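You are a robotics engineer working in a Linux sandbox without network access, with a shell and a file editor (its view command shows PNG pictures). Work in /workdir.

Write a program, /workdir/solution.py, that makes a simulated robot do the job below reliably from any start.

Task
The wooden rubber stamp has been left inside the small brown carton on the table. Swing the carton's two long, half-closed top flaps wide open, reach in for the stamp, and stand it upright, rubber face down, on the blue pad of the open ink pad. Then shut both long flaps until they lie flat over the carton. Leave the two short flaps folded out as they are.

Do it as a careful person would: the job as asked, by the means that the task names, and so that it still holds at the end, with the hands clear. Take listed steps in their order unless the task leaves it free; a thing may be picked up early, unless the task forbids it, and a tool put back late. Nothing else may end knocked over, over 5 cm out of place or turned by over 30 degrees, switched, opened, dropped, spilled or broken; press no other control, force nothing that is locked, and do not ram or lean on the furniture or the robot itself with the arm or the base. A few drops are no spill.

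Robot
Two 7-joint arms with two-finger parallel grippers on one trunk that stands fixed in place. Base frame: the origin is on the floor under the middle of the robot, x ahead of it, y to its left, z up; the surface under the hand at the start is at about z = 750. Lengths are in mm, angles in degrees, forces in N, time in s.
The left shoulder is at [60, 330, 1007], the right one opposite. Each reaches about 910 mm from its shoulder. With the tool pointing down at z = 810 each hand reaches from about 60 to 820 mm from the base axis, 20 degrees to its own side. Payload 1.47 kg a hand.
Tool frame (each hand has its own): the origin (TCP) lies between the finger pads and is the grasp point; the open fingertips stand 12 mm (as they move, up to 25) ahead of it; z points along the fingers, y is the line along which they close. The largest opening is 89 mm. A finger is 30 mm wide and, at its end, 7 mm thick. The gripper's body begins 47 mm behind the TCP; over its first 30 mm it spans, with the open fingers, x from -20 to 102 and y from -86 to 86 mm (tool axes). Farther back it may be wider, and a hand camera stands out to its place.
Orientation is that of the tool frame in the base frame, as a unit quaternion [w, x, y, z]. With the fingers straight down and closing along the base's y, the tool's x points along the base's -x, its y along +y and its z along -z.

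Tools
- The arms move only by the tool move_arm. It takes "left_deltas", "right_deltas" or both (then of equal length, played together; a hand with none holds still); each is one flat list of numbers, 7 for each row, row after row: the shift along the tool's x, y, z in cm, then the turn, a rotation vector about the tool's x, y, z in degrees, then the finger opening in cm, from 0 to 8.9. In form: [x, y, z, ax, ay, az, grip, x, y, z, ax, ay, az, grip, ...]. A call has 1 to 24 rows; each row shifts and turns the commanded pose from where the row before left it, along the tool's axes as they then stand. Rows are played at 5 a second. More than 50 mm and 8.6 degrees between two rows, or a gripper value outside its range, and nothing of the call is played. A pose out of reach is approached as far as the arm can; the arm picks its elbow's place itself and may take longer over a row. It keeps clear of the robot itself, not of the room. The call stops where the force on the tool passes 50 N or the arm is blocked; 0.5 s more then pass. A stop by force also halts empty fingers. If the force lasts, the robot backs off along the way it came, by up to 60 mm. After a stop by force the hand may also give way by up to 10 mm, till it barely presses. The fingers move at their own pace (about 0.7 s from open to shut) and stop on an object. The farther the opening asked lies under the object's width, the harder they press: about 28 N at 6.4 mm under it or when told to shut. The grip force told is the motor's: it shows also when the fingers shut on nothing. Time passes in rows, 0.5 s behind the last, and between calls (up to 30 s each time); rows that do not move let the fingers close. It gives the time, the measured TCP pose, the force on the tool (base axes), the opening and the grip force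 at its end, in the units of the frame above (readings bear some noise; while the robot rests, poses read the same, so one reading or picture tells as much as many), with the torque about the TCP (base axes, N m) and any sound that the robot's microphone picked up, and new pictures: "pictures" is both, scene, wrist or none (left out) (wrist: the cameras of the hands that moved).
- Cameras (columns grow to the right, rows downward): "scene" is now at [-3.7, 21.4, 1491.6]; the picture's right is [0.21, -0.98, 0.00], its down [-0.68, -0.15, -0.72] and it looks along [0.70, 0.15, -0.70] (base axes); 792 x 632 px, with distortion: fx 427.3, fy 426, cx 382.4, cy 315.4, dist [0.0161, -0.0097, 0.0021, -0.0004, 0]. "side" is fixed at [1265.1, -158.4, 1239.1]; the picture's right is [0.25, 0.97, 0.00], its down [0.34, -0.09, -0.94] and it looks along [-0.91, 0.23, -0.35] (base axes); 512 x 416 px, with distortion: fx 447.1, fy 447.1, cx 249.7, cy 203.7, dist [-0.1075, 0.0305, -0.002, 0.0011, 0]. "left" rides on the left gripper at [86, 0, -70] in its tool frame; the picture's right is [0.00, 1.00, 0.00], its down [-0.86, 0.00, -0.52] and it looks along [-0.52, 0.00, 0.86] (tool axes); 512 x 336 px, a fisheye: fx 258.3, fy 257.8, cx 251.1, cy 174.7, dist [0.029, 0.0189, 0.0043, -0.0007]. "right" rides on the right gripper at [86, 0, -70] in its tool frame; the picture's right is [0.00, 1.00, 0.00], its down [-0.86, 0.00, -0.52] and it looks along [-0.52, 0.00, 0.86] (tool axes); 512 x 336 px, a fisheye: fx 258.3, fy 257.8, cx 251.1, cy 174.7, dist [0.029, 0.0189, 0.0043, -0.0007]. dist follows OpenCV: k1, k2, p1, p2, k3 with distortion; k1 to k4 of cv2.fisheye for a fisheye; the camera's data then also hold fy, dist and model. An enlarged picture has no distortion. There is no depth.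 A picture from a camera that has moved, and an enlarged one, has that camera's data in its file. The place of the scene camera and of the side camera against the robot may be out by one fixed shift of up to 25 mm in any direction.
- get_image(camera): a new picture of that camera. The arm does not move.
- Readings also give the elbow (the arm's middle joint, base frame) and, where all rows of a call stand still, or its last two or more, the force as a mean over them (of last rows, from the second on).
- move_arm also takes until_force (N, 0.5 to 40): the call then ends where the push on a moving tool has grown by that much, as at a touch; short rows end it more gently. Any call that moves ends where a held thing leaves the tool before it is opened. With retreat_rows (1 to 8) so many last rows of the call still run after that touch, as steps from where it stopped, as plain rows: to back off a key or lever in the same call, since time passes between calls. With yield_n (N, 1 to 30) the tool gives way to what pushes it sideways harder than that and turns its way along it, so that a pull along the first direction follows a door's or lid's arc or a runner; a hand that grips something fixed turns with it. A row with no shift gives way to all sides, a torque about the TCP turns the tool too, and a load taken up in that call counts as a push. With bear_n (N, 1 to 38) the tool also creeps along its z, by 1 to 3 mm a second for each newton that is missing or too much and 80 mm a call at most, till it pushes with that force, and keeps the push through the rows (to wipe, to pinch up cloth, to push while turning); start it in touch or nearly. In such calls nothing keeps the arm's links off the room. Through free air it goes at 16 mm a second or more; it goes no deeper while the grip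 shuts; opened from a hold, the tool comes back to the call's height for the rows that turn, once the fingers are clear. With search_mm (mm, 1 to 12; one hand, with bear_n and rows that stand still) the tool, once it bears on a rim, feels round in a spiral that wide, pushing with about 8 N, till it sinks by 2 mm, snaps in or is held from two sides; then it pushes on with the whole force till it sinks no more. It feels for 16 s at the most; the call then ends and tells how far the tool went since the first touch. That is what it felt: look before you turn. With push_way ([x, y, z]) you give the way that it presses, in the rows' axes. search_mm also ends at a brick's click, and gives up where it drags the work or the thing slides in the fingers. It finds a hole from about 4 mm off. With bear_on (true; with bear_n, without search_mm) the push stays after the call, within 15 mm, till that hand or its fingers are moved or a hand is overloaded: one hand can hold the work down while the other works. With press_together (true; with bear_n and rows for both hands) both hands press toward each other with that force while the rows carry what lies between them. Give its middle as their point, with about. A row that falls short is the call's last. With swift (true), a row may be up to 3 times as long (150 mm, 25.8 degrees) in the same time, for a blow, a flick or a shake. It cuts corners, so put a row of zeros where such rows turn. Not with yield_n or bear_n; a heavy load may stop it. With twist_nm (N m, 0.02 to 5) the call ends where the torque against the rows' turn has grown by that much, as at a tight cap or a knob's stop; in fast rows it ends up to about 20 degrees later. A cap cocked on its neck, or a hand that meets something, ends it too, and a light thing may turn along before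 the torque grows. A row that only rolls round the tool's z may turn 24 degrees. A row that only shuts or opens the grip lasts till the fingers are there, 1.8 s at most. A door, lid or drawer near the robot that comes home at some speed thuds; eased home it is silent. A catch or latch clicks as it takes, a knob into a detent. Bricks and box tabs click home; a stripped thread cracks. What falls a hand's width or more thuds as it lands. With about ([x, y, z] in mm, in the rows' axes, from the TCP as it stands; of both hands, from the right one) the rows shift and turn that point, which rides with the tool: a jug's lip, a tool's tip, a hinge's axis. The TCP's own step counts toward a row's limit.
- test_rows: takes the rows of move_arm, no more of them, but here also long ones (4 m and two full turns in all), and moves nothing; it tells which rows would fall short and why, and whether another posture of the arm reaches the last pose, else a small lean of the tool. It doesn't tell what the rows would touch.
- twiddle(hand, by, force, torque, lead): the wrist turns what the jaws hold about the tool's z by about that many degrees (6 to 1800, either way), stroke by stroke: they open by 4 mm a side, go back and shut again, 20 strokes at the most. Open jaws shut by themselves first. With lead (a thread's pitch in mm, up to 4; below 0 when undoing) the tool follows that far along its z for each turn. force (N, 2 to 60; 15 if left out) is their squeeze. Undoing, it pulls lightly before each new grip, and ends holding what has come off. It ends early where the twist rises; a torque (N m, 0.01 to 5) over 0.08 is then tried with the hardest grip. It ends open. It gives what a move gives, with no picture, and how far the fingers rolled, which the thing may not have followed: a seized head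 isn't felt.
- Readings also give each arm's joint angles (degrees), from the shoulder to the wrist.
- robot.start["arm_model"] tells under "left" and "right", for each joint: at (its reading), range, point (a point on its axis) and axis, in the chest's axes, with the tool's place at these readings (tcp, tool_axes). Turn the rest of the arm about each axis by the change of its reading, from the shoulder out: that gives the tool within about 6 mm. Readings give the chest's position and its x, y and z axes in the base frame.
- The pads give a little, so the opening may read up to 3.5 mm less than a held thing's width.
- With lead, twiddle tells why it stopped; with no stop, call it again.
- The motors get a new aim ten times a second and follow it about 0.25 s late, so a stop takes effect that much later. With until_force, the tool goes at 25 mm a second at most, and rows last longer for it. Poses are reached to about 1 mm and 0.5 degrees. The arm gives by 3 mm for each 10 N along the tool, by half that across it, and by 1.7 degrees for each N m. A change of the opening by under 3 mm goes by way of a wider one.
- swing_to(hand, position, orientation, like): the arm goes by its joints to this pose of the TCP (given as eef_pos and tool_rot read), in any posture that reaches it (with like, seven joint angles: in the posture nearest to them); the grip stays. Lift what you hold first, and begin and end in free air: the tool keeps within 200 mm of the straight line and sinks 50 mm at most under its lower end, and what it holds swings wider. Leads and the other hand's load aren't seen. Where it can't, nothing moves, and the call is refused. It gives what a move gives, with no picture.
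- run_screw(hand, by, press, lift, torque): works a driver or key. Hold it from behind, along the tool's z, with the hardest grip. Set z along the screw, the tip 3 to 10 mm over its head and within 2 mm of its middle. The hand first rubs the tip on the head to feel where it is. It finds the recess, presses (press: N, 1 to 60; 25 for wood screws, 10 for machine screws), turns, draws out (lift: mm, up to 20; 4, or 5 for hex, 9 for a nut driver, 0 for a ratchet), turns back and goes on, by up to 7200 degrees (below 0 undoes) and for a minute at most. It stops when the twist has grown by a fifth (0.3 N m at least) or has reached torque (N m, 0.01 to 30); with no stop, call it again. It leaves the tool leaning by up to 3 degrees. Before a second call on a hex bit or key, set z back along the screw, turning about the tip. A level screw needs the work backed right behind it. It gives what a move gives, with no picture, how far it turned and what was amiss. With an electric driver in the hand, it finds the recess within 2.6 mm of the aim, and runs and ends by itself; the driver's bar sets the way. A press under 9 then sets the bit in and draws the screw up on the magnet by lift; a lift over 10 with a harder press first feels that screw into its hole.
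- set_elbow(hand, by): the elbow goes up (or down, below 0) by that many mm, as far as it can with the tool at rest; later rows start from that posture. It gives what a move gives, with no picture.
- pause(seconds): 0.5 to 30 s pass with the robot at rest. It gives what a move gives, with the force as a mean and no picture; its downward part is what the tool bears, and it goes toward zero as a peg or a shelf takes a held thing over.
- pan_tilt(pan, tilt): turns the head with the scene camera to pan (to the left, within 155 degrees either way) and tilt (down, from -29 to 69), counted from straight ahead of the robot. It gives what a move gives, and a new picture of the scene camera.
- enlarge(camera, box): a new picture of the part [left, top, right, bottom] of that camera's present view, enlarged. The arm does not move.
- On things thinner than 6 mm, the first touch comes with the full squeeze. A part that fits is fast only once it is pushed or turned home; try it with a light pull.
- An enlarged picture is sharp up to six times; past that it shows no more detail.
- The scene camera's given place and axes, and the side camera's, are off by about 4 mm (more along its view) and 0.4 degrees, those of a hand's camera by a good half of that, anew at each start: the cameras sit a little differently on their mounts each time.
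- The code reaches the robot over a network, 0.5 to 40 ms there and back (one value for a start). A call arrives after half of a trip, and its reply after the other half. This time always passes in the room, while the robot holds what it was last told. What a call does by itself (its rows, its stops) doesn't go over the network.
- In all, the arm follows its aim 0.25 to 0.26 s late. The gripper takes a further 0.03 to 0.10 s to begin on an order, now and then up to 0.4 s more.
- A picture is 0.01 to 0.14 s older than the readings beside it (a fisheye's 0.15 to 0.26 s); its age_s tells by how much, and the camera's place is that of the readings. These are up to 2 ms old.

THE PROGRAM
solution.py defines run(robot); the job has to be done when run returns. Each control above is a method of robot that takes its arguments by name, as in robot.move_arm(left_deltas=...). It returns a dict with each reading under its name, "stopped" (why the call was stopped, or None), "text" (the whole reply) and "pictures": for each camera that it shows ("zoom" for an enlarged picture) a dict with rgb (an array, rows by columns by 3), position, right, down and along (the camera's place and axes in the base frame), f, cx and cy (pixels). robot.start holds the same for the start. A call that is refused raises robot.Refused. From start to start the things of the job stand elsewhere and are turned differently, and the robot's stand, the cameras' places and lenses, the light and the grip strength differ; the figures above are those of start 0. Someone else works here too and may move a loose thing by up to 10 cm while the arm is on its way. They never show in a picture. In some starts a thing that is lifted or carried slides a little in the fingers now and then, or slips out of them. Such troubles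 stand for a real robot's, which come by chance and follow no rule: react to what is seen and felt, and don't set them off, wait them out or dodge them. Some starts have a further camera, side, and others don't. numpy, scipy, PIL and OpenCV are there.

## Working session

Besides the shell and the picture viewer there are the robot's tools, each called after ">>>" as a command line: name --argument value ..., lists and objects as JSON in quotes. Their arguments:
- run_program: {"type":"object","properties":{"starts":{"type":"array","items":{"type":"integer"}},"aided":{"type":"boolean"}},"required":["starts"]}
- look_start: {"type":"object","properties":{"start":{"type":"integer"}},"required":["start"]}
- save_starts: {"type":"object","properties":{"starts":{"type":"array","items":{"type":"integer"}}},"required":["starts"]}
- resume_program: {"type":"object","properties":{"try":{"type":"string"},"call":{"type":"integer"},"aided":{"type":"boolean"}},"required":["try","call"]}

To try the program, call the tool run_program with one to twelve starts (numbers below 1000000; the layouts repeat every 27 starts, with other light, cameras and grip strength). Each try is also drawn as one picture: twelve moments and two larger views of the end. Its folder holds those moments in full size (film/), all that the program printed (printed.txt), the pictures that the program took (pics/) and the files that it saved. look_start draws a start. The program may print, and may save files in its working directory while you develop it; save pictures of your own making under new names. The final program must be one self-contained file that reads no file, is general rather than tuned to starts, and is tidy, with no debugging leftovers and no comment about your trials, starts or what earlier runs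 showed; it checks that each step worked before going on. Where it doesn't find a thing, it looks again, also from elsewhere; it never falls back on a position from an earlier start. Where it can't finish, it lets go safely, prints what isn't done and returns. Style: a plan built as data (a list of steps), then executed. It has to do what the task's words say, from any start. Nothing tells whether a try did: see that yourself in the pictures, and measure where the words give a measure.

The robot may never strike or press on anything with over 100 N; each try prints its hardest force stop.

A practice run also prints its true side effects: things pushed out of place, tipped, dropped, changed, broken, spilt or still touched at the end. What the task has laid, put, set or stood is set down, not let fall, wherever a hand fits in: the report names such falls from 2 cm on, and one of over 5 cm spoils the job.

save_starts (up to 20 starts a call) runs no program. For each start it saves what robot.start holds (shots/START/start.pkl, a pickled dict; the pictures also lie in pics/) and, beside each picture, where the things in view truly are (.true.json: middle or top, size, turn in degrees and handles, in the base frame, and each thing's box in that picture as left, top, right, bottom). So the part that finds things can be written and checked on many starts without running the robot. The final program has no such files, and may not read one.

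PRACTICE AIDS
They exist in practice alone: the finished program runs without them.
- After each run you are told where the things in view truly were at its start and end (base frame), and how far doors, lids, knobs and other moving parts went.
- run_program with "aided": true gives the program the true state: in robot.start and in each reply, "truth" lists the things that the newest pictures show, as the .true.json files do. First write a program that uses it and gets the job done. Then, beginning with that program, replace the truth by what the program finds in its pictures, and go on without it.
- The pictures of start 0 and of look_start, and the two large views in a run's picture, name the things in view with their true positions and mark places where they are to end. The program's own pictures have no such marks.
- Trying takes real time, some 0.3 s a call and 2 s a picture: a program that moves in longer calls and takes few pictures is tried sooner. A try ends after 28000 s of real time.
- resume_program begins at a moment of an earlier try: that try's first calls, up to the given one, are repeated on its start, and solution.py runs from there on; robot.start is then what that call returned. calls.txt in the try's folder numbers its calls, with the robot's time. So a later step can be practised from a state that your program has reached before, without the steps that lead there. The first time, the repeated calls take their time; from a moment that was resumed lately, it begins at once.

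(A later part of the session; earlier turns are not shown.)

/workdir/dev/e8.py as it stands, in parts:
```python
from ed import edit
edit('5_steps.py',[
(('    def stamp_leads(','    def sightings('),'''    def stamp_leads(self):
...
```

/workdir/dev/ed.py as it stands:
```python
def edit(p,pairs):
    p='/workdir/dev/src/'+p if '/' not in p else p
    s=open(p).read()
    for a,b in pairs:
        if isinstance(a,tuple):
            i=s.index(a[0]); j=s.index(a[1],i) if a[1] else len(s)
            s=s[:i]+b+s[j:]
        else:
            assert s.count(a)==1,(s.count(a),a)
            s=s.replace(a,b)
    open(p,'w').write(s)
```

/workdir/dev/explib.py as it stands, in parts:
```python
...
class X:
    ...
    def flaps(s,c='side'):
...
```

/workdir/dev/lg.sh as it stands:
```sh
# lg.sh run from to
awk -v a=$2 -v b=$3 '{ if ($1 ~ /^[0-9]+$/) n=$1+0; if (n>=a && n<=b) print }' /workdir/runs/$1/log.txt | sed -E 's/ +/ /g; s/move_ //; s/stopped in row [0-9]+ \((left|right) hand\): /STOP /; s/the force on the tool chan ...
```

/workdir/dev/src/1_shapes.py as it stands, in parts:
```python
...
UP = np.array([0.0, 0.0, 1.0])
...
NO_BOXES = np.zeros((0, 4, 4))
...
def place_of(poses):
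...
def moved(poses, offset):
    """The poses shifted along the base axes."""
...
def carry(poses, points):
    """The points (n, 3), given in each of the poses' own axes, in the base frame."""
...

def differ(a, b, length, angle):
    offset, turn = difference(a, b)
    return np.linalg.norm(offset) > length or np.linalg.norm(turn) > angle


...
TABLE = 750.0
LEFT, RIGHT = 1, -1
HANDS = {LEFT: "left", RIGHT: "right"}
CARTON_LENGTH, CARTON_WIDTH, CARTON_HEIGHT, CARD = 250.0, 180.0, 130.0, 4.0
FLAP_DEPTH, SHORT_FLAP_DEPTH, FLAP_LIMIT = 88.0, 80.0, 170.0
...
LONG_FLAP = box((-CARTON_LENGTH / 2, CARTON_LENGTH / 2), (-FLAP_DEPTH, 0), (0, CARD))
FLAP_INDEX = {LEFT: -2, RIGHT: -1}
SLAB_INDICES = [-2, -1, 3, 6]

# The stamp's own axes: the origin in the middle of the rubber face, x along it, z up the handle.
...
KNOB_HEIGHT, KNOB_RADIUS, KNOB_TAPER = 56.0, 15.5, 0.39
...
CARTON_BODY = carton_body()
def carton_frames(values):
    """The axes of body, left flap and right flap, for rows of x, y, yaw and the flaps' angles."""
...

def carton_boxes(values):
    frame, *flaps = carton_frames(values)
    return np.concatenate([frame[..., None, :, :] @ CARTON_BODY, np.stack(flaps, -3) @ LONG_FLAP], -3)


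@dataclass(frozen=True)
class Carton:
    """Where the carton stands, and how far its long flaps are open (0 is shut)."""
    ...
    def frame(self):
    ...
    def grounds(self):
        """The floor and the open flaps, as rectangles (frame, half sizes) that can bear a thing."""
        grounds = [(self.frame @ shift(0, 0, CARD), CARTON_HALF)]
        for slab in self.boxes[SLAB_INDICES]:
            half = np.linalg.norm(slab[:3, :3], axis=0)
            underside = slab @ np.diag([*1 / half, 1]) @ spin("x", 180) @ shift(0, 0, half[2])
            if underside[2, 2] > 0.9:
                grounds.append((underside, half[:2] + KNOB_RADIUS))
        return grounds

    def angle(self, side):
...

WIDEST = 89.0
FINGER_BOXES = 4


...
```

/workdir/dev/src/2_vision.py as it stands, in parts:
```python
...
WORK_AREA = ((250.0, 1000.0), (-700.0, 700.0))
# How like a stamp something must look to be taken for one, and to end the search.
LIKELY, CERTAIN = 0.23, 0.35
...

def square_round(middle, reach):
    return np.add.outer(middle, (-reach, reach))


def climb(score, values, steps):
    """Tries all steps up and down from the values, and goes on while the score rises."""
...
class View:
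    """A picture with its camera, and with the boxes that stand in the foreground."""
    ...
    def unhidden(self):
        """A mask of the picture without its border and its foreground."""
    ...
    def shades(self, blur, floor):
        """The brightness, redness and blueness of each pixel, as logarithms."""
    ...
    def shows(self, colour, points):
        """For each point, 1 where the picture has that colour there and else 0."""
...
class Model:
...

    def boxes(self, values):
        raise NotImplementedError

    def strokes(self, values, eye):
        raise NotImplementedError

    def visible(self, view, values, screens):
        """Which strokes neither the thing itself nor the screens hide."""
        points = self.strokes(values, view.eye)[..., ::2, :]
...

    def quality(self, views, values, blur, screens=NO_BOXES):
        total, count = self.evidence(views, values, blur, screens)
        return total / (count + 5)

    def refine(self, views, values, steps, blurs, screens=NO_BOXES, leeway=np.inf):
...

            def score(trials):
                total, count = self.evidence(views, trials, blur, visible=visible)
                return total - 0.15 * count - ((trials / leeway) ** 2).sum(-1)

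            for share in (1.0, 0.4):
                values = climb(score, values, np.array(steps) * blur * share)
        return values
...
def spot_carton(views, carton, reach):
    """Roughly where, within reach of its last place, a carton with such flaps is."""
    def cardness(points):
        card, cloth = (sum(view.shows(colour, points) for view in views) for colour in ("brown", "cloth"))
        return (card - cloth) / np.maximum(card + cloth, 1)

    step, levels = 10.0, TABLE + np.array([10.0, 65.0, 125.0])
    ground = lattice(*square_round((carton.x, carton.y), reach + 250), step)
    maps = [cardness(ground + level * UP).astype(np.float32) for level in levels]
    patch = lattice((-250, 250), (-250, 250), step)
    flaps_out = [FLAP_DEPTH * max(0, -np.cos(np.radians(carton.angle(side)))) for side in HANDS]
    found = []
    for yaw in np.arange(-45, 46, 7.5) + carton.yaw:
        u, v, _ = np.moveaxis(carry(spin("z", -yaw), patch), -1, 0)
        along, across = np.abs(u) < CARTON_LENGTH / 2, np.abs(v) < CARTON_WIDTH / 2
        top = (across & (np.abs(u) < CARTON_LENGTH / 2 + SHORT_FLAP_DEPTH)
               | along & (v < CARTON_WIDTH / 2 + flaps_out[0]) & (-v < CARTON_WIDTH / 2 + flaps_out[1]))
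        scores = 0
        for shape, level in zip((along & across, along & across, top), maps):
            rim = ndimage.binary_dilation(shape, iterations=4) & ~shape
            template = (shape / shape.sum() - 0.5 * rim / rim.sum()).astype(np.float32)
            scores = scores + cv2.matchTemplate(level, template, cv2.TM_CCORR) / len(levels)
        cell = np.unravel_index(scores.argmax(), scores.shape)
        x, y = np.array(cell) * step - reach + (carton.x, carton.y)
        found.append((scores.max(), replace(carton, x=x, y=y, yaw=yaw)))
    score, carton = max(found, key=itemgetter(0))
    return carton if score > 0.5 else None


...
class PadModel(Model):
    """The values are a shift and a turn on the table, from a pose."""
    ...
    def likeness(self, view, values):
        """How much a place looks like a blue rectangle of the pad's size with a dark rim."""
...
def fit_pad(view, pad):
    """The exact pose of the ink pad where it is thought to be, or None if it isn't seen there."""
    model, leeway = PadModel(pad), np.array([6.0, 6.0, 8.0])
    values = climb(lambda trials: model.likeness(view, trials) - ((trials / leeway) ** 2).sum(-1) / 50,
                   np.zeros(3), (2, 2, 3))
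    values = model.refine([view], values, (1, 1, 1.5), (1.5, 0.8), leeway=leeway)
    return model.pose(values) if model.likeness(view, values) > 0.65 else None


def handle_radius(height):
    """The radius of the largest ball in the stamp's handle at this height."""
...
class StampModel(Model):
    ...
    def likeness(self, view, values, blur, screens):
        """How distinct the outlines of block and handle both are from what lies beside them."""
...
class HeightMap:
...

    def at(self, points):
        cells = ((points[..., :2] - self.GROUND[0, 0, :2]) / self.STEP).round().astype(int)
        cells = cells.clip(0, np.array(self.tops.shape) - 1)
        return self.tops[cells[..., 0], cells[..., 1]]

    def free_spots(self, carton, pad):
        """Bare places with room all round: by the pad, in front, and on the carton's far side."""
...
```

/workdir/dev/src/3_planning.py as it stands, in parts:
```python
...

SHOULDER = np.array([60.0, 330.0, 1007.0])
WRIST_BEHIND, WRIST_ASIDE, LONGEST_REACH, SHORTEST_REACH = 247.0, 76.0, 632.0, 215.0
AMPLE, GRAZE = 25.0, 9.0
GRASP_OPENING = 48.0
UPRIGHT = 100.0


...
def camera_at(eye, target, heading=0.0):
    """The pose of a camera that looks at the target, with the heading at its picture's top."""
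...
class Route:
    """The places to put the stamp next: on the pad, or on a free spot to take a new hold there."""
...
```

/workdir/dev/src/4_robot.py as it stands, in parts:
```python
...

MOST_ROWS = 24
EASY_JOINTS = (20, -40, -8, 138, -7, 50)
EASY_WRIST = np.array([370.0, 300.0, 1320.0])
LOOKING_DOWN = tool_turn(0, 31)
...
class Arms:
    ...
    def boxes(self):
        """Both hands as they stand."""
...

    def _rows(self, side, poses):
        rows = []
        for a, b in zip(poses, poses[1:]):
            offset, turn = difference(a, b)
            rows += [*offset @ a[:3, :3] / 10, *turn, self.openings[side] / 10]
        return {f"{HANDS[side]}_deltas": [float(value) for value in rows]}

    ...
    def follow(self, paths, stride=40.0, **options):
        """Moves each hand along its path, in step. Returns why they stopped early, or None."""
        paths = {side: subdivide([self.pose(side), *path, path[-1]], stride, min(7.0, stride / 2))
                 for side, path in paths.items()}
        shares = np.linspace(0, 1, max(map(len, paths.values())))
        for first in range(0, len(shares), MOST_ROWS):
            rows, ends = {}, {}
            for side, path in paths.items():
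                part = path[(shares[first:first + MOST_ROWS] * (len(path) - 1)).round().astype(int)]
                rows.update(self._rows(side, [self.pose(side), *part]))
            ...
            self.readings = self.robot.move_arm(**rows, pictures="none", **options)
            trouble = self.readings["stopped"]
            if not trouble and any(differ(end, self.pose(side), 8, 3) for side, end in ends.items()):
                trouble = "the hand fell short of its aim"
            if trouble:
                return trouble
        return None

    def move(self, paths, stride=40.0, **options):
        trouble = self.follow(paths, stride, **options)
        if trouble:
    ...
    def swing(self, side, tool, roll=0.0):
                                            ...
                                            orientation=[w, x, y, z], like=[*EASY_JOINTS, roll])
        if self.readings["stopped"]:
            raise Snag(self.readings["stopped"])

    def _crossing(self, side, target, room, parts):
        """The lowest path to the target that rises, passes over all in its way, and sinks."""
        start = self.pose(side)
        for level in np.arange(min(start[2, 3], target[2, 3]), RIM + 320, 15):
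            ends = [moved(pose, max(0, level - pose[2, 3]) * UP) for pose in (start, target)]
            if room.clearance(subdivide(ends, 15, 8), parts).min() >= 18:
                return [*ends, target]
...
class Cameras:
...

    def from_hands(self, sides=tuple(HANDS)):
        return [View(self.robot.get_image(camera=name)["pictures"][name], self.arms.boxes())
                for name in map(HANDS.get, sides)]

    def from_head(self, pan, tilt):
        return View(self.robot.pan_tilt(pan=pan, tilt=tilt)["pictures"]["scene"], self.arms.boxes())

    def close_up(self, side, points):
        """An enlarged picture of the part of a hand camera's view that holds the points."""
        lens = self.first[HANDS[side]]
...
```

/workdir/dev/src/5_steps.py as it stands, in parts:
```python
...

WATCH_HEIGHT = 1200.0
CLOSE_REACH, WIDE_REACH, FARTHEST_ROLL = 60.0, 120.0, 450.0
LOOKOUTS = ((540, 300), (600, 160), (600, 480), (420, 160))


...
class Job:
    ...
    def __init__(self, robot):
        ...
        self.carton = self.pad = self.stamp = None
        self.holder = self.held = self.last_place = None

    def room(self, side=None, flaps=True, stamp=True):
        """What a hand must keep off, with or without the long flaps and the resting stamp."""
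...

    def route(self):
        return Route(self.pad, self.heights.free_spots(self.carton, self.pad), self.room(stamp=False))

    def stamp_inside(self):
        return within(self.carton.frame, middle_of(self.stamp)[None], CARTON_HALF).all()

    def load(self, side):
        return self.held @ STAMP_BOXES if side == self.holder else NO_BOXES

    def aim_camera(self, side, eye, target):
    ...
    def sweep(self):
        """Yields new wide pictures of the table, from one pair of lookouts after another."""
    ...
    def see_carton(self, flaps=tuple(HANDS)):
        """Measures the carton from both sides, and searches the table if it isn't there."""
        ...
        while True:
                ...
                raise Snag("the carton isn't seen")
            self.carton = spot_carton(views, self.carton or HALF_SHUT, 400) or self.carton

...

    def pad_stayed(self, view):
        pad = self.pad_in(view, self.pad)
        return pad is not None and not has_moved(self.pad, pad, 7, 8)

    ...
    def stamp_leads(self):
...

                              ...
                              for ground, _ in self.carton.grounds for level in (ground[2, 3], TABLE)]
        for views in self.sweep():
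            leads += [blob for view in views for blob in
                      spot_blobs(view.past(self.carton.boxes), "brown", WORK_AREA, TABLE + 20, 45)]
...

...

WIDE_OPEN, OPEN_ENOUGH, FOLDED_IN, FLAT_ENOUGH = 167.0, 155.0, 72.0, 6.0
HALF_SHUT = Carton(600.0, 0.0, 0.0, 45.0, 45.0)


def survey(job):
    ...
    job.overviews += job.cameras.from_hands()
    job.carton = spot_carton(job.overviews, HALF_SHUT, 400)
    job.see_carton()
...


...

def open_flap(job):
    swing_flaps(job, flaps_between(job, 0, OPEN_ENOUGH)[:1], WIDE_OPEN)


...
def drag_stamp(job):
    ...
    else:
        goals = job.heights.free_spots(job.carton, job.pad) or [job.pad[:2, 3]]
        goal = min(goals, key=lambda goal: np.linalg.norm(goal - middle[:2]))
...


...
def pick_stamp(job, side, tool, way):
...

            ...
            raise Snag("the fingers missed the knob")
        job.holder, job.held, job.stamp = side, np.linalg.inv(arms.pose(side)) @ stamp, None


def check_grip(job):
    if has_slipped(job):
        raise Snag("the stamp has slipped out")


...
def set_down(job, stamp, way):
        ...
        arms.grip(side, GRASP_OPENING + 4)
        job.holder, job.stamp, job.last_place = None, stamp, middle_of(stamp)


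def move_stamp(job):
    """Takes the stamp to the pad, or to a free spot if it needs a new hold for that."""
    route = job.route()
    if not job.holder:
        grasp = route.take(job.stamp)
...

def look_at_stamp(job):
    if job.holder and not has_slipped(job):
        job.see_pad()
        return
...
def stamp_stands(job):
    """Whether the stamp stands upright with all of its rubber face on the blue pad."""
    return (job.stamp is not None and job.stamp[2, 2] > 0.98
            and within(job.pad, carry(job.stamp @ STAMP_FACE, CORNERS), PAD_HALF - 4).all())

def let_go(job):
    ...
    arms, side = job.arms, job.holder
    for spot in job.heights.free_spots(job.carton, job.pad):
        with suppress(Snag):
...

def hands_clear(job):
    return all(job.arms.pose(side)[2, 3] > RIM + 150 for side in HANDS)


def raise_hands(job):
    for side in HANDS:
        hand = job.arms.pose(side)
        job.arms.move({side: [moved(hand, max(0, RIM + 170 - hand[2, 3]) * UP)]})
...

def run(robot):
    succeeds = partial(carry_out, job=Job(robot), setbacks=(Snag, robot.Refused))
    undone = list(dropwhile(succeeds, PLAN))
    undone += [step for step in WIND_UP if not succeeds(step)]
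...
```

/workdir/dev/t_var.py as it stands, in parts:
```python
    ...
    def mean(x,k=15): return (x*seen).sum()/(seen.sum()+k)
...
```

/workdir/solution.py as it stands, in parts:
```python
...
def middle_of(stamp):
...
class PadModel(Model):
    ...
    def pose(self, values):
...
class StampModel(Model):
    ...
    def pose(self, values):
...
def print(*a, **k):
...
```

```bash
cd /workdir/dev; export OMP_NUM_THREADS=1 OPENBLAS_NUM_THREADS=1; python3 digest.py '022*'; bash lg.sh 022_start13 68 150 150
```

```text
022_start10 carton[3.8 1.1] pad[4.5 2.3] stamp[3.  2.7] stamp[3.5 5.6] held[3.  1.4] elbow 1193
     >> stand the stamp on the ink pad: injected drop
022_start13 carton[3.5 5. ] pad[5.6 2. ] stamp[2.1 4.7] stamp[2.7 1.9] held[4.8 4.6] elbow 1170
     >> stand the stamp on the ink pad: injected drop
       MOVED rubber stamp [604.0, 342.0, 768.0] [609.0, 355.0, 768.0] -179.0 84 since 106
       MOVED rubber stamp [609.0, 355.0, 768.0] [612.0, 369.0, 770.0] -180.0 81 since 107
       MOVED ink padT [663.0, 300.0, 764.0] [662.0, 304.0, 764.0] 90.0 None since 107
       MOVED rubber stamp [612.0, 369.0, 770.0] [617.0, 383.0, 771.0] -180.0 79 since 108
       MOVED ink padT [662.0, 304.0, 764.0] [663.0, 308.0, 764.0] 87.0 None since 108
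       MOVED rubber stamp [617.0, 383.0, 771.0] [619.0, 399.0, 765.0] 180.0 89 since 109
022_start2 carton[3.8 4. ] pad[6.6 0.3] stamp[11.5 12.8] stamp[11.5 12.8] held[ 4.6 12.4] elbow 1122
     >> stand the stamp on the ink pad: injected drop
022_start4 carton[3.9 3. ] pad[3.1 0.5] stamp[159.  119.4] stamp[2.  2.5] held[1.9 2.6] elbow 1169
     >> stand the stamp on the ink pad: injected drop
022_start9 carton[3.  2.5] pad[5.5 1.9] stamp[2.3 1.9] stamp[2.5 1.9] held[3.2 3.8] elbow 1187
     >> stand the stamp on the ink pad: injected drop
       MOVED rubber stamp [529.0, 13.0, 769.0] [541.0, 7.0, 769.0] -119.0 89 since 87
       MOVED rubber stamp [541.0, 7.0, 769.0] [553.0, -1.0, 769.0] -119.0 89 since 88
       MOVED rubber stamp [553.0, -1.0, 769.0] [563.0, -8.0, 769.0] -119.0 89 since 89
       MOVED rubber stamp [563.0, -8.0, 769.0] [577.0, -15.0, 769.0] -118.0 89 since 90
       MOVED rubber stamp [577.0, -15.0, 769.0] [589.0, -23.0, 769.0] -118.0 89 since 91
 68 109s l [647 -91 816] h0 t30 w30.4 F0.2 J [ 37 46 2 83 -39 33 69] e1170 knob[-0.2 -0.2 6.3] ax[ 50. 0. -87.] tilt 1
 69 112s l [646 -91 964] h0 t29 w30.4 F1.0 J [ 36 35 6 77 -31 48 58] e1214 knob[ 0. -0.1 6. ] ax[ 50. 0. -87.] tilt 1
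 70 114s l [660 260 995] h0 t30 w30.4 F0.6 J [ 5 7 2 116 -9 28 15] e1292 knob[-0.4 -0.5 5.8] ax[ 50. 0. -86.] tilt 0
 71 117s l [660 259 995] h0 t70 w30.4 F1.4 J [ 11 5 -4 123 -158 19 162] e1294 knob[-0.7 0.2 6.3] ax[ 49. 4. -87.] tilt 40
 72 118s l [660 259 995] h0 t70 w59.9 F1.4 J [ 11 5 -4 123 -158 19 162] e1294 heard: thud
 73 119s l [660 259 995] h0 t70 w0.0 F1.2 J [ 11 5 -4 123 -158 19 162] e1294 
INJECT drop at [660 259 995] h0 t70
>> stand the stamp on the ink pad: injected drop
 74 122s l [ 602 302 1235] h0 t70 w0.0 F0.7 J [ -67 -23 46 107 -115 -30 128] e1292 
 75 125s swing l [ 497 300 1108] h0 t30 w0.0 F0.7 J [ 11 -31 -4 134 -8 46 10] e1285 
 77 128s l [623 260 957] h0 t31 w0.0 F1.6 J [ 10 3 -3 128 -11 18 17] e1296 
 78 129s l [623 260 957] h0 t31 w88.8 F0.5 J [ 10 3 -3 128 -10 18 16] e1298 
 find_stamp 11 err [-2.1 0.2 0.6] [-4.7 -1.2 -0. ] q0.46 2.7s
 fit_pad 12 err [ 0.4 -1.5 0. ] [0. 0. 0.6] 0.3s
 80 139s r [ 552 -341 1097] h2 t32 w0.1 F0.9 J [ 5 -20 -9 128 12 42 -8] e1300 
 82 143s r [ 621 -334 920] h75 t55 w0.1 F1.1 J [ 9 29 -35 104 71 83 -130] e1244 
 83 144s l [623 260 957] h0 t31 w0.0 F0.6 J [ 10 3 -3 128 -10 18 16] e1298 
 85 148s l [624 156 922] h-74 t54 w0.0 F0.4 J [ -9 20 13 113 68 52 -119] e1262 
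 fit_carton 13 err (([-1. , 1.4, 0.1, -3.8, -3.2]), ([650. , -90. , 0. , 165.8, 167.2])) 1.4s
 88 153s l [636 101 883] h-75 t55 w0.0 F0.9 J [ -5 27 16 109 72 45 -122] e1244 
 89 160s l [638 -2 970] h-74 t55 w0.0 F0.6 J [ 4 24 19 102 66 39 -103] e1256 
 90 161s l [ 624 53 1010] h-74 t55 w0.0 F0.3 J [ -1 15 17 107 64 47 -102] e1275 
 92 165s l [ 553 68 1098] h-3 t32 w0.0 F0.7 J [ -2 -9 30 116 -4 39 34] e1302 
 93 166s l [ 554 68 1098] h-3 t32 w89.1 F1.0 J [ -2 -8 30 116 -4 39 34] e1302 
 95 170s r [ 553 -244 1098] h2 t32 w0.1 F1.3 J [ 9 -19 -1 127 6 39 8] e1299 
 96 171s r [ 553 -244 1098] h2 t32 w88.7 F0.9 J [ 9 -19 -1 127 6 39 8] e1299 
 fit_carton 14 err (([ 1.9, 1.4, -0.1, -1.9, 2.4]), ([649. , -90. , 0. , 68.9, 67.6])) 1.8s
 100 176s l [565 347 951] h0 t30 w89.1 F1.7 J [ -7 -8 5 141 6 16 -7] e1302 
 find_stamp 15 err [-1.4 -0.9 0.6] [-4.7 -1.8 -0. ] q0.38 3.1s
 fit_pad 16 err [ 0.2 -2.9 0. ] [0. 0. 1.] 0.3s
 drag 1 [603 353 805] h0 t0 [17.4 57. 0. ]
 102 187s l [565 347 951] h0 t30 w0.0 F0.5 J [ -7 -8 5 141 6 16 -7] e1302 
 104 189s l [602 352 956] h0 t0 w0.0 F1.2 J [ -8 14 6 101 -1 65 -2] e1278 
 105 195s l [602 353 824] h0 t0 w0.0 F1.1 J [ -7 24 5 110 -3 46 0] e1254 
 106 198s l [602 354 800] h0 t0 w0.0 F1.2 J [ -7 27 5 110 -3 43 -1] e1245 STOP force
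 107 199s l [607 368 800] h0 t0 w0.0 F3.3 J [ -8 28 4 109 -3 44 -2] e1244 
 MOVED rubber stamp [604.0, 342.0, 768.0] [609.0, 355.0, 768.0] -179.0 84 since 106
 108 201s l [611 383 800] h0 t0 w0.0 F6.2 J [ -9 28 4 108 -3 44 -4] e1240 
 MOVED rubber stamp [609.0, 355.0, 768.0] [612.0, 369.0, 770.0] -180.0 81 since 107
 MOVED ink padT [663.0, 300.0, 764.0] [662.0, 304.0, 764.0] 90.0 None since 107
 109 202s l [615 397 801] h0 t0 w0.0 F3.8 J [-10 29 4 106 -3 45 -4] e1238 
 MOVED rubber stamp [612.0, 369.0, 770.0] [617.0, 383.0, 771.0] -180.0 79 since 108
 MOVED ink padT [662.0, 304.0, 764.0] [663.0, 308.0, 764.0] 87.0 None since 108
 110 204s l [620 412 798] h0 t0 w0.0 F2.8 J [-12 31 4 104 -2 45 -7] e1231 
 MOVED rubber stamp [617.0, 383.0, 771.0] [619.0, 399.0, 765.0] 180.0 89 since 109
 111 206s l [620 411 948] h0 t0 w0.0 F0.5 J [-12 20 4 95 -1 66 -8] e1263 
 113 209s l [ 554 68 1097] h-2 t32 w0.0 F1.0 J [ 5 -8 23 116 -5 39 35] e1306 
 114 211s l [ 554 68 1097] h-2 t32 w88.7 F0.6 J [ 5 -8 23 116 -5 39 35] e1306 
 fit_carton 17 err (([ 2.3, 1.4, -0.1, -1.9, 2.4]), ([649. , -90. , 0. , 68.9, 67.6])) 1.6s
 118 215s l [567 346 950] h0 t30 w88.7 F1.1 J [ -2 -7 0 141 3 15 -5] e1302 
 find_stamp 18 err [-0.1 -0.9 1.8] [-1.9 -0.2 0. ] q0.47 2.6s
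 fit_pad 19 err [ 1. -3. 0.] [0. 0. 0.1] 0.3s
 121 226s l [619 374 936] h-89 t29 w88.7 F1.2 J [ 5 21 2 98 -32 68 -69] e1262 
 122 228s l [619 375 936] h-89 t29 w48.1 F0.5 J [ 5 21 2 98 -32 68 -69] e1262 
 track_stamp 20 err [-1.7 -0.1 1.8] [-1.9 0.2 -0. ] 0.5s
 124 233s l [619 375 828] h-89 t28 w48.1 F0.5 J [ 5 29 0 103 -36 56 -62] e1235 
 track_stamp 21 err [-2.3 2.7 1.8] [-1.9 0.1 -0. ] 0.6s
 126 237s l [616 379 783] h-89 t28 w48.1 F0.7 J [ 5 34 0 104 -38 51 -59] e1222 knob[ 7.7 -2.8 14.7] ax[ 85. 0. -53.] tilt 89
 127 238s l [616 379 783] h-89 t28 w30.8 F1.2 J [ 5 34 0 104 -38 51 -59] e1222 knob[ 7.7 0.1 14.9] ax[ 85. 5. -52.] tilt 89
 128 240s l [619 373 935] h-90 t29 w30.8 F0.9 J [ 5 21 2 98 -32 68 -69] e1262 knob[ 7.6 0.1 15. ] ax[ 84. 11. -53.] tilt 87
 130 245s l [646 300 977] h0 t60 w30.8 F0.2 J [-34 13 47 139 31 -33 -28] e1284 knob[ 8.1 -0. 15.4] ax[ 84. 5. -54.] tilt 5
 131 250s l [647 297 874] h1 t60 w30.8 F0.9 J [-28 35 42 137 24 -51 -31] e1225 knob[ 8.1 -0.4 15.1] ax[ 84. 6. -54.] tilt 4
 fit_held_stamp 22 err [-2.3 -2. -4.8] [-4.6 -2. -0.1] 1.2s
 fit_pad 23 err [-0.9 -5.6 0. ] [ 0. 0. -2.] 0.3s
 133 253s l [644 298 844] h1 t61 w30.8 F0.9 J [-27 42 40 136 19 -58 -30] e1199 knob[ 7.6 0.3 15.1] ax[ 85. 12. -51.] tilt 5
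 134 256s l [644 299 822] h1 t61 w30.8 F0.9 J [-26 46 38 135 16 -60 -29] e1181 STOP force
 135 257s l [644 298 822] h1 t61 w51.9 F0.3 J [-26 46 38 135 16 -60 -29] e1181 knob[ 7. -3.1 17.5] ax[ 88. 2. -47.] tilt 0
 136 260s l [646 298 978] h1 t60 w51.9 F0.2 J [-31 12 44 139 30 -33 -26] e1286 
 137 262s l [ 585 304 1198] h1 t60 w51.9 F1.2 J [-12 -25 14 134 6 10 0] e1293 
 138 264s swing l [ 497 300 1108] h0 t31 w51.9 F0.9 J [ 10 -31 -4 134 -7 46 10] e1286 
 140 266s l [626 300 979] h0 t31 w51.9 F0.5 J [ 10 1 -6 127 -5 22 7] e1298 
 141 267s l [626 300 979] h0 t31 w88.9 F0.9 J [ 10 1 -6 127 -5 22 7] e1298 
 find_stamp 24 err [ 0.8 -1.5 0. ] [0. 0. 0.1] q0.39 2.9s
 fit_pad 25 err [ 0.5 -2.1 0. ] [0. 0. 0.1] 0.4s
== shut both long flaps
 144 273s l [ 553 68 1097] h-2 t32 w88.9 F0.6 J [ 20 -8 10 116 -8 39 37] e1303 
 fit_carton 26 err (([ 2.3, 0.9, -0.3, -0.9, 0.4]), ([649. , -90. , 0. , 68.9, 67.6])) 1.8s
 147 276s r [ 553 -244 1098] h2 t32 w0.0 F0.4 J [ 9 -19 -1 127 6 39 8] e1299 
 149 278s l [ 555 171 1099] h-2 t32 w88.9 F0.8 J [ 17 -15 1 124 0 38 21] e1303 
```

```bash
cd /workdir/dev; export OMP_NUM_THREADS=1 OPENBLAS_NUM_THREADS=1; cat > e9.py <<'E'
from ed import edit
edit('5_steps.py',[
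('''        self.holder = self.held = self.last_place = None
''','''        self.holder = self.held = self.last_place = None
        self.was_set_down = False
'''),
('''        job.holder, job.held, job.stamp = side, np.linalg.inv(arms.pose(side)) @ stamp, None
''','''        job.holder, job.held = side, np.linalg.inv(arms.pose(side)) @ stamp
        job.stamp, job.was_set_down = None, False
'''),
('''        job.holder, job.stamp, job.last_place = None, stamp, middle_of(stamp)
''','''        job.holder, job.last_place = None, middle_of(stamp)
        job.stamp, job.was_set_down = stamp, True
'''),
('''    """Whether the stamp stands upright with all of its rubber face on the blue pad."""
    return (job.stamp is not None and job.stamp[2, 2] > 0.98
''','''    """Whether the stamp was set down, and stands upright with all its face on the blue pad."""
    return (job.was_set_down and job.stamp[2, 2] > 0.98
'''),
])
E
python3 e9.py; python3 build.py; cd ..; awk 'length>100{print FILENAME":"FNR": "length": "$0}' dev/src/*.py; python3 - <<'E'
import ast,re,collections
s=open('solution.py').read(); t=ast.parse(s)
words=collections.Counter(re.findall(r'[A-Za-z_]\w*',s))
names=set()
for n in ast.walk(t):
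    if isinstance(n,(ast.FunctionDef,ast.ClassDef)): names.add(n.name)
    if isinstance(n,ast.Name) and isinstance(n.ctx,ast.Store): names.add(n.id)
    if isinstance(n,ast.alias): names.add(n.asname or n.name)
    if isinstance(n,ast.arg): names.add(n.arg)
    if isinstance(n,ast.Attribute) and isinstance(n.ctx,ast.Store): names.add(n.attr)
print([n for n in names if words[n]<2])
for f in ast.walk(t):
    if isinstance(f,ast.FunctionDef):
        st={n.id for n in ast.walk(f) if isinstance(n,ast.Name) and isinstance(n.ctx,ast.Store)}|{a.arg for a in f.args.args}
        ld={n.id for n in ast.walk(f) if isinstance(n,ast.Name) and isinstance(n.ctx,ast.Load)}
        u=st-ld-{'_','self'}
        if u: print(f.name,u)
print([f.name for f in ast.walk(t) if isinstance(f,(ast.FunctionDef,ast.ClassDef)) and not ast.get_docstring(f)])
E
```

```text
1721 lines
dev/src/1_shapes.py:198: 102:     return np.concatenate([frame[..., None, :, :] @ CARTON_BODY, np.stack(flaps, -3) @ LONG_FLAP], -3)
dev/src/2_vision.py:146: 101:             down, right = np.gradient(self.shades(blur, 12) * np.float32([1, 0.8, 0.8]), axis=(0, 1))
dev/src/2_vision.py:244: 106:         card, cloth = (sum(view.shows(colour, points) for view in views) for colour in ("brown", "cloth"))
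dev/src/2_vision.py:257: 104:                | along & (v < CARTON_WIDTH / 2 + flaps_out[0]) & (-v < CARTON_WIDTH / 2 + flaps_out[1]))
dev/src/2_vision.py:352: 103:     values = climb(lambda trials: model.likeness(view, trials) - ((trials / leeway) ** 2).sum(-1) / 50,
dev/src/2_vision.py:375: 101:     return knobs + axis * (heights - KNOB_HEIGHT)[:, None] + spokes * handle_radius(heights)[:, None]
dev/src/2_vision.py:401: 106:         balls = carry(self.pose(values), np.outer(self.BALLS, UP))[..., None, :, :] - points[..., None, :]
dev/src/3_planning.py:66: 105:     tools = np.array([camera_at(eye, target, h) for eye, h in zip(eyes, heading)]) @ np.linalg.inv(mount)
dev/src/4_robot.py:62: 101:             if not trouble and any(differ(end, self.pose(side), 8, 3) for side, end in ends.items()):
dev/src/5_steps.py:10: 101:     """Whether two poses of a thing that looks the same turned by 180 degrees differ by that much."""
dev/src/5_steps.py:40: 102:         return Route(self.pad, self.heights.free_spots(self.carton, self.pad), self.room(stamp=False))
dev/src/5_steps.py:72: 103:         """Yields enlarged pictures of all within reach of a place, from two eyes that see its core."""
dev/src/5_steps.py:161: 102:         origin = place_of(self.carton.frame) + 30 * UP if self.last_place is None else self.last_place
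dev/src/5_steps.py:165: 102:                               for ground, _ in self.carton.grounds for level in (ground[2, 3], TABLE)]
dev/src/5_steps.py:237: 102:             arms.follow({push.side: [push.arc[-1], moved(push.arc[-1], -7 * UP)]}, 2, until_force=3.5)
dev/src/5_steps.py:293: 102:     """Swings the flaps out of the way, wide open or else up and in; failing that, drags the stamp."""
['run']
boxes {'values'}
strokes {'values', 'eye'}
strokes {'eye'}
strokes {'eye'}
['place_of', 'unit', 'heading_of', 'wrap', 'differ', 'knob_of', 'middle_of', 'carton_boxes', 'square_round', 'open_flap', 'check_grip', 'look_at_stamp', 'hands_clear', 'raise_hands', 'run', 'values', 'frame', 'boxes', 'angle', 'with_angle', 'at_opening', '__init__', 'boxes', 'strokes', 'quality', 'boxes', 'strokes', 'cardness', 'with_flaps', '__init__', 'pose', 'boxes', 'strokes', '__init__', 'pose', 'boxes', 'strokes', 'visible', '__init__', 'at', '__init__', '__init__', 'pose', 'width', '_rows', 'move', '__init__', 'from_hands', 'from_head', '__init__', 'route', 'stamp_inside', 'load', 'pad_stayed', 'look_again', 'share', 'distance_from', 'best_of', 'depth', 'change_posture', 'leads', 'distance', 'score']
```

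```bash
cd /workdir/dev; export OMP_NUM_THREADS=1 OPENBLAS_NUM_THREADS=1; cat > e10.py <<'E'
from ed import edit
edit('1_shapes.py',[
('''def carton_boxes(values):
    frame, *flaps = carton_frames(values)
    return np.concatenate([frame[..., None, :, :] @ CARTON_BODY, np.stack(flaps, -3) @ LONG_FLAP], -3)
''','''def carton_boxes(values):
    """The boxes of the body, followed by those of the left and the right flap."""
    frame, *flaps = carton_frames(values)
    body = frame[..., None, :, :] @ CARTON_BODY
    return np.concatenate([body, np.stack(flaps, -3) @ LONG_FLAP], -3)
'''),
('''FLAP_INDEX = {LEFT: -2, RIGHT: -1}
SLAB_INDICES = [-2, -1, 3, 6]
''','''# Where the long flaps, and all four flaps, stand in the list of a carton's boxes.
FLAP_INDEX = {LEFT: -2, RIGHT: -1}
ALL_FLAPS = [-2, -1, 3, 6]
'''),
('self.boxes[SLAB_INDICES]','self.boxes[ALL_FLAPS]'),
('''def differ(a, b, length, angle):
''','''def differ(a, b, length, angle):
    """Whether two poses lie farther apart than that length or that angle."""
'''),
('''WIDEST = 89.0
FINGER_BOXES = 4
''','''# The hand's largest opening, and how many of its boxes are the pads and the fingers.
WIDEST, FINGER_BOXES = 89.0, 4
'''),
])
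edit('2_vision.py',[
('''            down, right = np.gradient(self.shades(blur, 12) * np.float32([1, 0.8, 0.8]), axis=(0, 1))
''','''            weighted = self.shades(blur, 12) * np.float32([1, 0.8, 0.8])
            down, right = np.gradient(weighted, axis=(0, 1))
'''),
('''        card, cloth = (sum(view.shows(colour, points) for view in views) for colour in ("brown", "cloth"))
''','''        card, cloth = (sum(view.shows(colour, points) for view in views)
                       for colour in ("brown", "cloth"))
'''),
('''    flaps_out = [FLAP_DEPTH * max(0, -np.cos(np.radians(carton.angle(side)))) for side in HANDS]
''','''    left, right = CARTON_WIDTH / 2 - FLAP_DEPTH * np.cos(np.radians(carton.values[3:])).clip(None, 0)
'''),
('''               | along & (v < CARTON_WIDTH / 2 + flaps_out[0]) & (-v < CARTON_WIDTH / 2 + flaps_out[1]))
''','''               | along & (-right < v) & (v < left))
'''),
('''    model, leeway = PadModel(pad), np.array([6.0, 6.0, 8.0])
    values = climb(lambda trials: model.likeness(view, trials) - ((trials / leeway) ** 2).sum(-1) / 50,
                   np.zeros(3), (2, 2, 3))
''','''    def score(trials):
        return model.likeness(view, trials) - ((trials / leeway) ** 2).sum(-1) / 50

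    model, leeway = PadModel(pad), np.array([6.0, 6.0, 8.0])
    values = climb(score, np.zeros(3), (2, 2, 3))
'''),
('''    return knobs + axis * (heights - KNOB_HEIGHT)[:, None] + spokes * handle_radius(heights)[:, None]
''','''    centres = knobs + axis * (heights - KNOB_HEIGHT)[:, None]
    return centres + spokes * handle_radius(heights)[:, None]
'''),
('''        balls = carry(self.pose(values), np.outer(self.BALLS, UP))[..., None, :, :] - points[..., None, :]
''','''        centres = carry(self.pose(values), np.outer(self.BALLS, UP))
        balls = centres[..., None, :, :] - points[..., None, :]
'''),
('''    def boxes(self, values):
        raise NotImplementedError

    def strokes(self, values, eye):
        raise NotImplementedError
''','''    def boxes(self, values):
        """The boxes with which the thing hides parts of itself."""
        raise NotImplementedError

    def strokes(self, values, eye):
        """The strokes along the thing's outline, as seen from the eye."""
        raise NotImplementedError
'''),
('''    def quality(self, views, values, blur, screens=NO_BOXES):
''','''    def quality(self, views, values, blur, screens=NO_BOXES):
        """The mean support of the strokes that can be seen."""
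'''),
('''def square_round(middle, reach):
''','''def square_round(middle, reach):
    """The limits in x and in y of the square within reach of a point."""
'''),
('''    def at(self, points):
''','''    def at(self, points):
        """The heights under the points."""
'''),
('''# How like a stamp something must look to be taken for one, and to end the search.''',
 '''# How like a stamp something must look to be worth a second look, and to need none.'''),
])
edit('3_planning.py',[
('''    tools = np.array([camera_at(eye, target, h) for eye, h in zip(eyes, heading)]) @ np.linalg.inv(mount)
''','''    cameras = np.array([camera_at(eye, target, way) for eye, way in zip(eyes, heading)])
    tools = cameras @ np.linalg.inv(mount)
'''),
('''SHOULDER = np.array([60.0, 330.0, 1007.0])
WRIST_BEHIND, WRIST_ASIDE, LONGEST_REACH, SHORTEST_REACH = 247.0, 76.0, 632.0, 215.0
AMPLE, GRAZE = 25.0, 9.0
GRASP_OPENING = 48.0
UPRIGHT = 100.0
''','''# The left shoulder, the wrist's place against the TCP, and its distances from the shoulder.
SHOULDER = np.array([60.0, 330.0, 1007.0])
WRIST_BEHIND, WRIST_ASIDE, LONGEST_REACH, SHORTEST_REACH = 247.0, 76.0, 632.0, 215.0
# The free space beyond which more is no gain, and how far a loose flap may be brushed aside.
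AMPLE, GRAZE = 25.0, 9.0
# The fingers' opening on the way to the knob, and the angle past which a flap leans outward.
GRASP_OPENING, UPRIGHT = 48.0, 100.0
'''),
])
edit('4_robot.py',[
('''            trouble = self.readings["stopped"]
            if not trouble and any(differ(end, self.pose(side), 8, 3) for side, end in ends.items()):
                trouble = "the hand fell short of its aim"
            if trouble:
                return trouble
        return None

    def move(self, paths, stride=40.0, **options):
''','''            if self.readings["stopped"]:
                return self.readings["stopped"]
            if any(differ(end, self.pose(side), 8, 3) for side, end in ends.items()):
                return "the hand fell short of its aim"
        return None

    def move(self, paths, stride=40.0, **options):
        """Follows paths on which nothing is expected to stop the hands."""
'''),
('''    def _rows(self, side, poses):
''','''    def _rows(self, side, poses):
        """The argument of move_arm that leads a hand from the first pose through the others."""
'''),
('''MOST_ROWS = 24
EASY_JOINTS''','''MOST_ROWS = 24
# An arm's easy posture: the elbow up, the wrist high in front, the hand's camera looking down.
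EASY_JOINTS'''),
('''    def from_hands(self, sides=tuple(HANDS)):
''','''    def from_hands(self, sides=tuple(HANDS)):
        """New wide pictures from the hands."""
'''),
('''    def from_head(self, pan, tilt):
        return View(self.robot.pan_tilt(pan=pan, tilt=tilt)["pictures"]["scene"], self.arms.boxes())
''','''    def from_head(self, pan, tilt):
        """A new picture from the head, turned so."""
        reply = self.robot.pan_tilt(pan=pan, tilt=tilt)
        return View(reply["pictures"]["scene"], self.arms.boxes())
'''),
])
edit('5_steps.py',[
('"""Whether two poses of a thing that looks the same turned by 180 degrees differ by that much."""','"""Whether two poses differ by that much, for a thing that looks the same from behind."""'),
('''    def route(self):
        return Route(self.pad, self.heights.free_spots(self.carton, self.pad), self.room(stamp=False))

    def stamp_inside(self):
''','''    def free_spots(self):
        return self.heights.free_spots(self.carton, self.pad)

    def stamp_inside(self):
'''),
('''    def load(self, side):
''','''    def load(self, side):
        """The boxes of what a hand holds, in its own axes."""
'''),
('"""Yields enlarged pictures of all within reach of a place, from two eyes that see its core."""','"""Yields two enlarged pictures of all within reach of a place, with its core unhidden."""'),
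(('        origin = place_of(self.carton.frame)','        for views in self.sweep():\n            leads +='),'''        origin = self.last_place
        if origin is None:
            origin = place_of(self.carton.frame) + 30 * UP
        yield origin
        self.see_carton()
        visited = []
        leads = [np.append(ground[:2, 3], level + 26)
                 for ground, _ in self.carton.grounds for level in (ground[2, 3], TABLE)]
'''),
('''            arms.follow({push.side: [push.arc[-1], moved(push.arc[-1], -7 * UP)]}, 2, until_force=3.5)
''','''            flat = push.arc[-1]
            arms.follow({push.side: [flat, moved(flat, -7 * UP)]}, 2, until_force=3.5)
'''),
('"""Swings the flaps out of the way, wide open or else up and in; failing that, drags the stamp."""','"""Swings flaps out of the way, wide open or else up and in; failing that, drags the stamp."""'),
('goals = job.heights.free_spots(job.carton, job.pad) or','goals = job.free_spots() or'),
('for spot in job.heights.free_spots(job.carton, job.pad):','for spot in job.free_spots():'),
('    route = job.route()\n','    route = Route(job.pad, job.free_spots(), job.room(stamp=False))\n'),
('''HALF_SHUT = Carton(600.0, 0.0, 0.0, 45.0, 45.0)
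''',''),
('''WATCH_HEIGHT = 1200.0
CLOSE_REACH, WIDE_REACH, FARTHEST_ROLL = 60.0, 120.0, 450.0
LOOKOUTS = ((540, 300), (600, 160), (600, 480), (420, 160))
''','''# The height and the places (for the left hand) from which the hands look over the table.
WATCH_HEIGHT = 1200.0
LOOKOUTS = ((540, 300), (600, 160), (600, 480), (420, 160))
# How far round a place the stamp is sought in one picture, and how far in all.
CLOSE_REACH, WIDE_REACH, FARTHEST_ROLL = 60.0, 120.0, 450.0
# What the first search is for: a carton with half-shut flaps, anywhere round the table's middle.
SOUGHT_CARTON = Carton(*np.mean(WORK_AREA, 1), yaw=0.0, left=45.0, right=45.0)
'''),
('self.carton or HALF_SHUT, 400','self.carton or SOUGHT_CARTON, 400'),
('job.overviews, HALF_SHUT, 400','job.overviews, SOUGHT_CARTON, 400'),
('''WIDE_OPEN, OPEN_ENOUGH, FOLDED_IN''','''# Angles of the long flaps.
WIDE_OPEN, OPEN_ENOUGH, FOLDED_IN'''),
('''def open_flap(job):
''','''def open_flap(job):
    """Swings the next long flap wide open."""
'''),
('''def check_grip(job):
''','''def check_grip(job):
    """Makes sure that the stamp is still between the fingers."""
'''),
('''def look_at_stamp(job):
''','''def look_at_stamp(job):
    """Measures the stamp unless it is held, and the pad unless that can wait."""
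'''),
('''def hands_clear(job):
''','''def hands_clear(job):
    """Whether both hands are well above all that stands on the table."""
'''),
('''def raise_hands(job):
''','''def raise_hands(job):
    """Lifts low hands straight up."""
'''),
('''def run(robot):
''','''def run(robot):
    """Carries out the plan as far as it succeeds, winds up, and tells what is left undone."""
'''),
('''    def pad_stayed(self, view):
''','''    def pad_stayed(self, view):
        """Whether a view shows the pad where it was."""
'''),
])
E
python3 e10.py; python3 build.py; cd ..; awk 'length>100{print FILENAME":"FNR": "length": "$0}' dev/src/*.py; python3 -c "import solution"; cd dev;  python3 build.py log "{3:dict(drop=[(0.62,0)]),7:dict(drop=[(0.45,-35)]),14:dict(drop=[(1.0,0)]),18:dict(drop=[(0.25,-45)]),19:dict(drop=[(0.0,20),(0.5,0)]),22:dict(drop=[(0.8,10)])}"
```

```text
1760 lines
dev/src/2_vision.py:257: 101:     left, right = CARTON_WIDTH / 2 - FLAP_DEPTH * np.cos(np.radians(carton.values[3:])).clip(None, 0)
1903 lines
```

```bash
cd /workdir/dev; export OMP_NUM_THREADS=1 OPENBLAS_NUM_THREADS=1; python3 - <<'E'
from ed import edit
edit('2_vision.py',[('''    left, right = CARTON_WIDTH / 2 - FLAP_DEPTH * np.cos(np.radians(carton.values[3:])).clip(None, 0)
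''','''    outward = -np.cos(np.radians([carton.left, carton.right]))
    left, right = CARTON_WIDTH / 2 + FLAP_DEPTH * outward.clip(0)
''')])
E
python3 build.py log "{3:dict(drop=[(0.62,0)]),7:dict(drop=[(0.45,-35)]),14:dict(drop=[(1.0,0)]),18:dict(drop=[(0.25,-45)]),19:dict(drop=[(0.0,20),(0.5,0)]),22:dict(drop=[(0.8,10)])}"
```

```text
1904 lines
```

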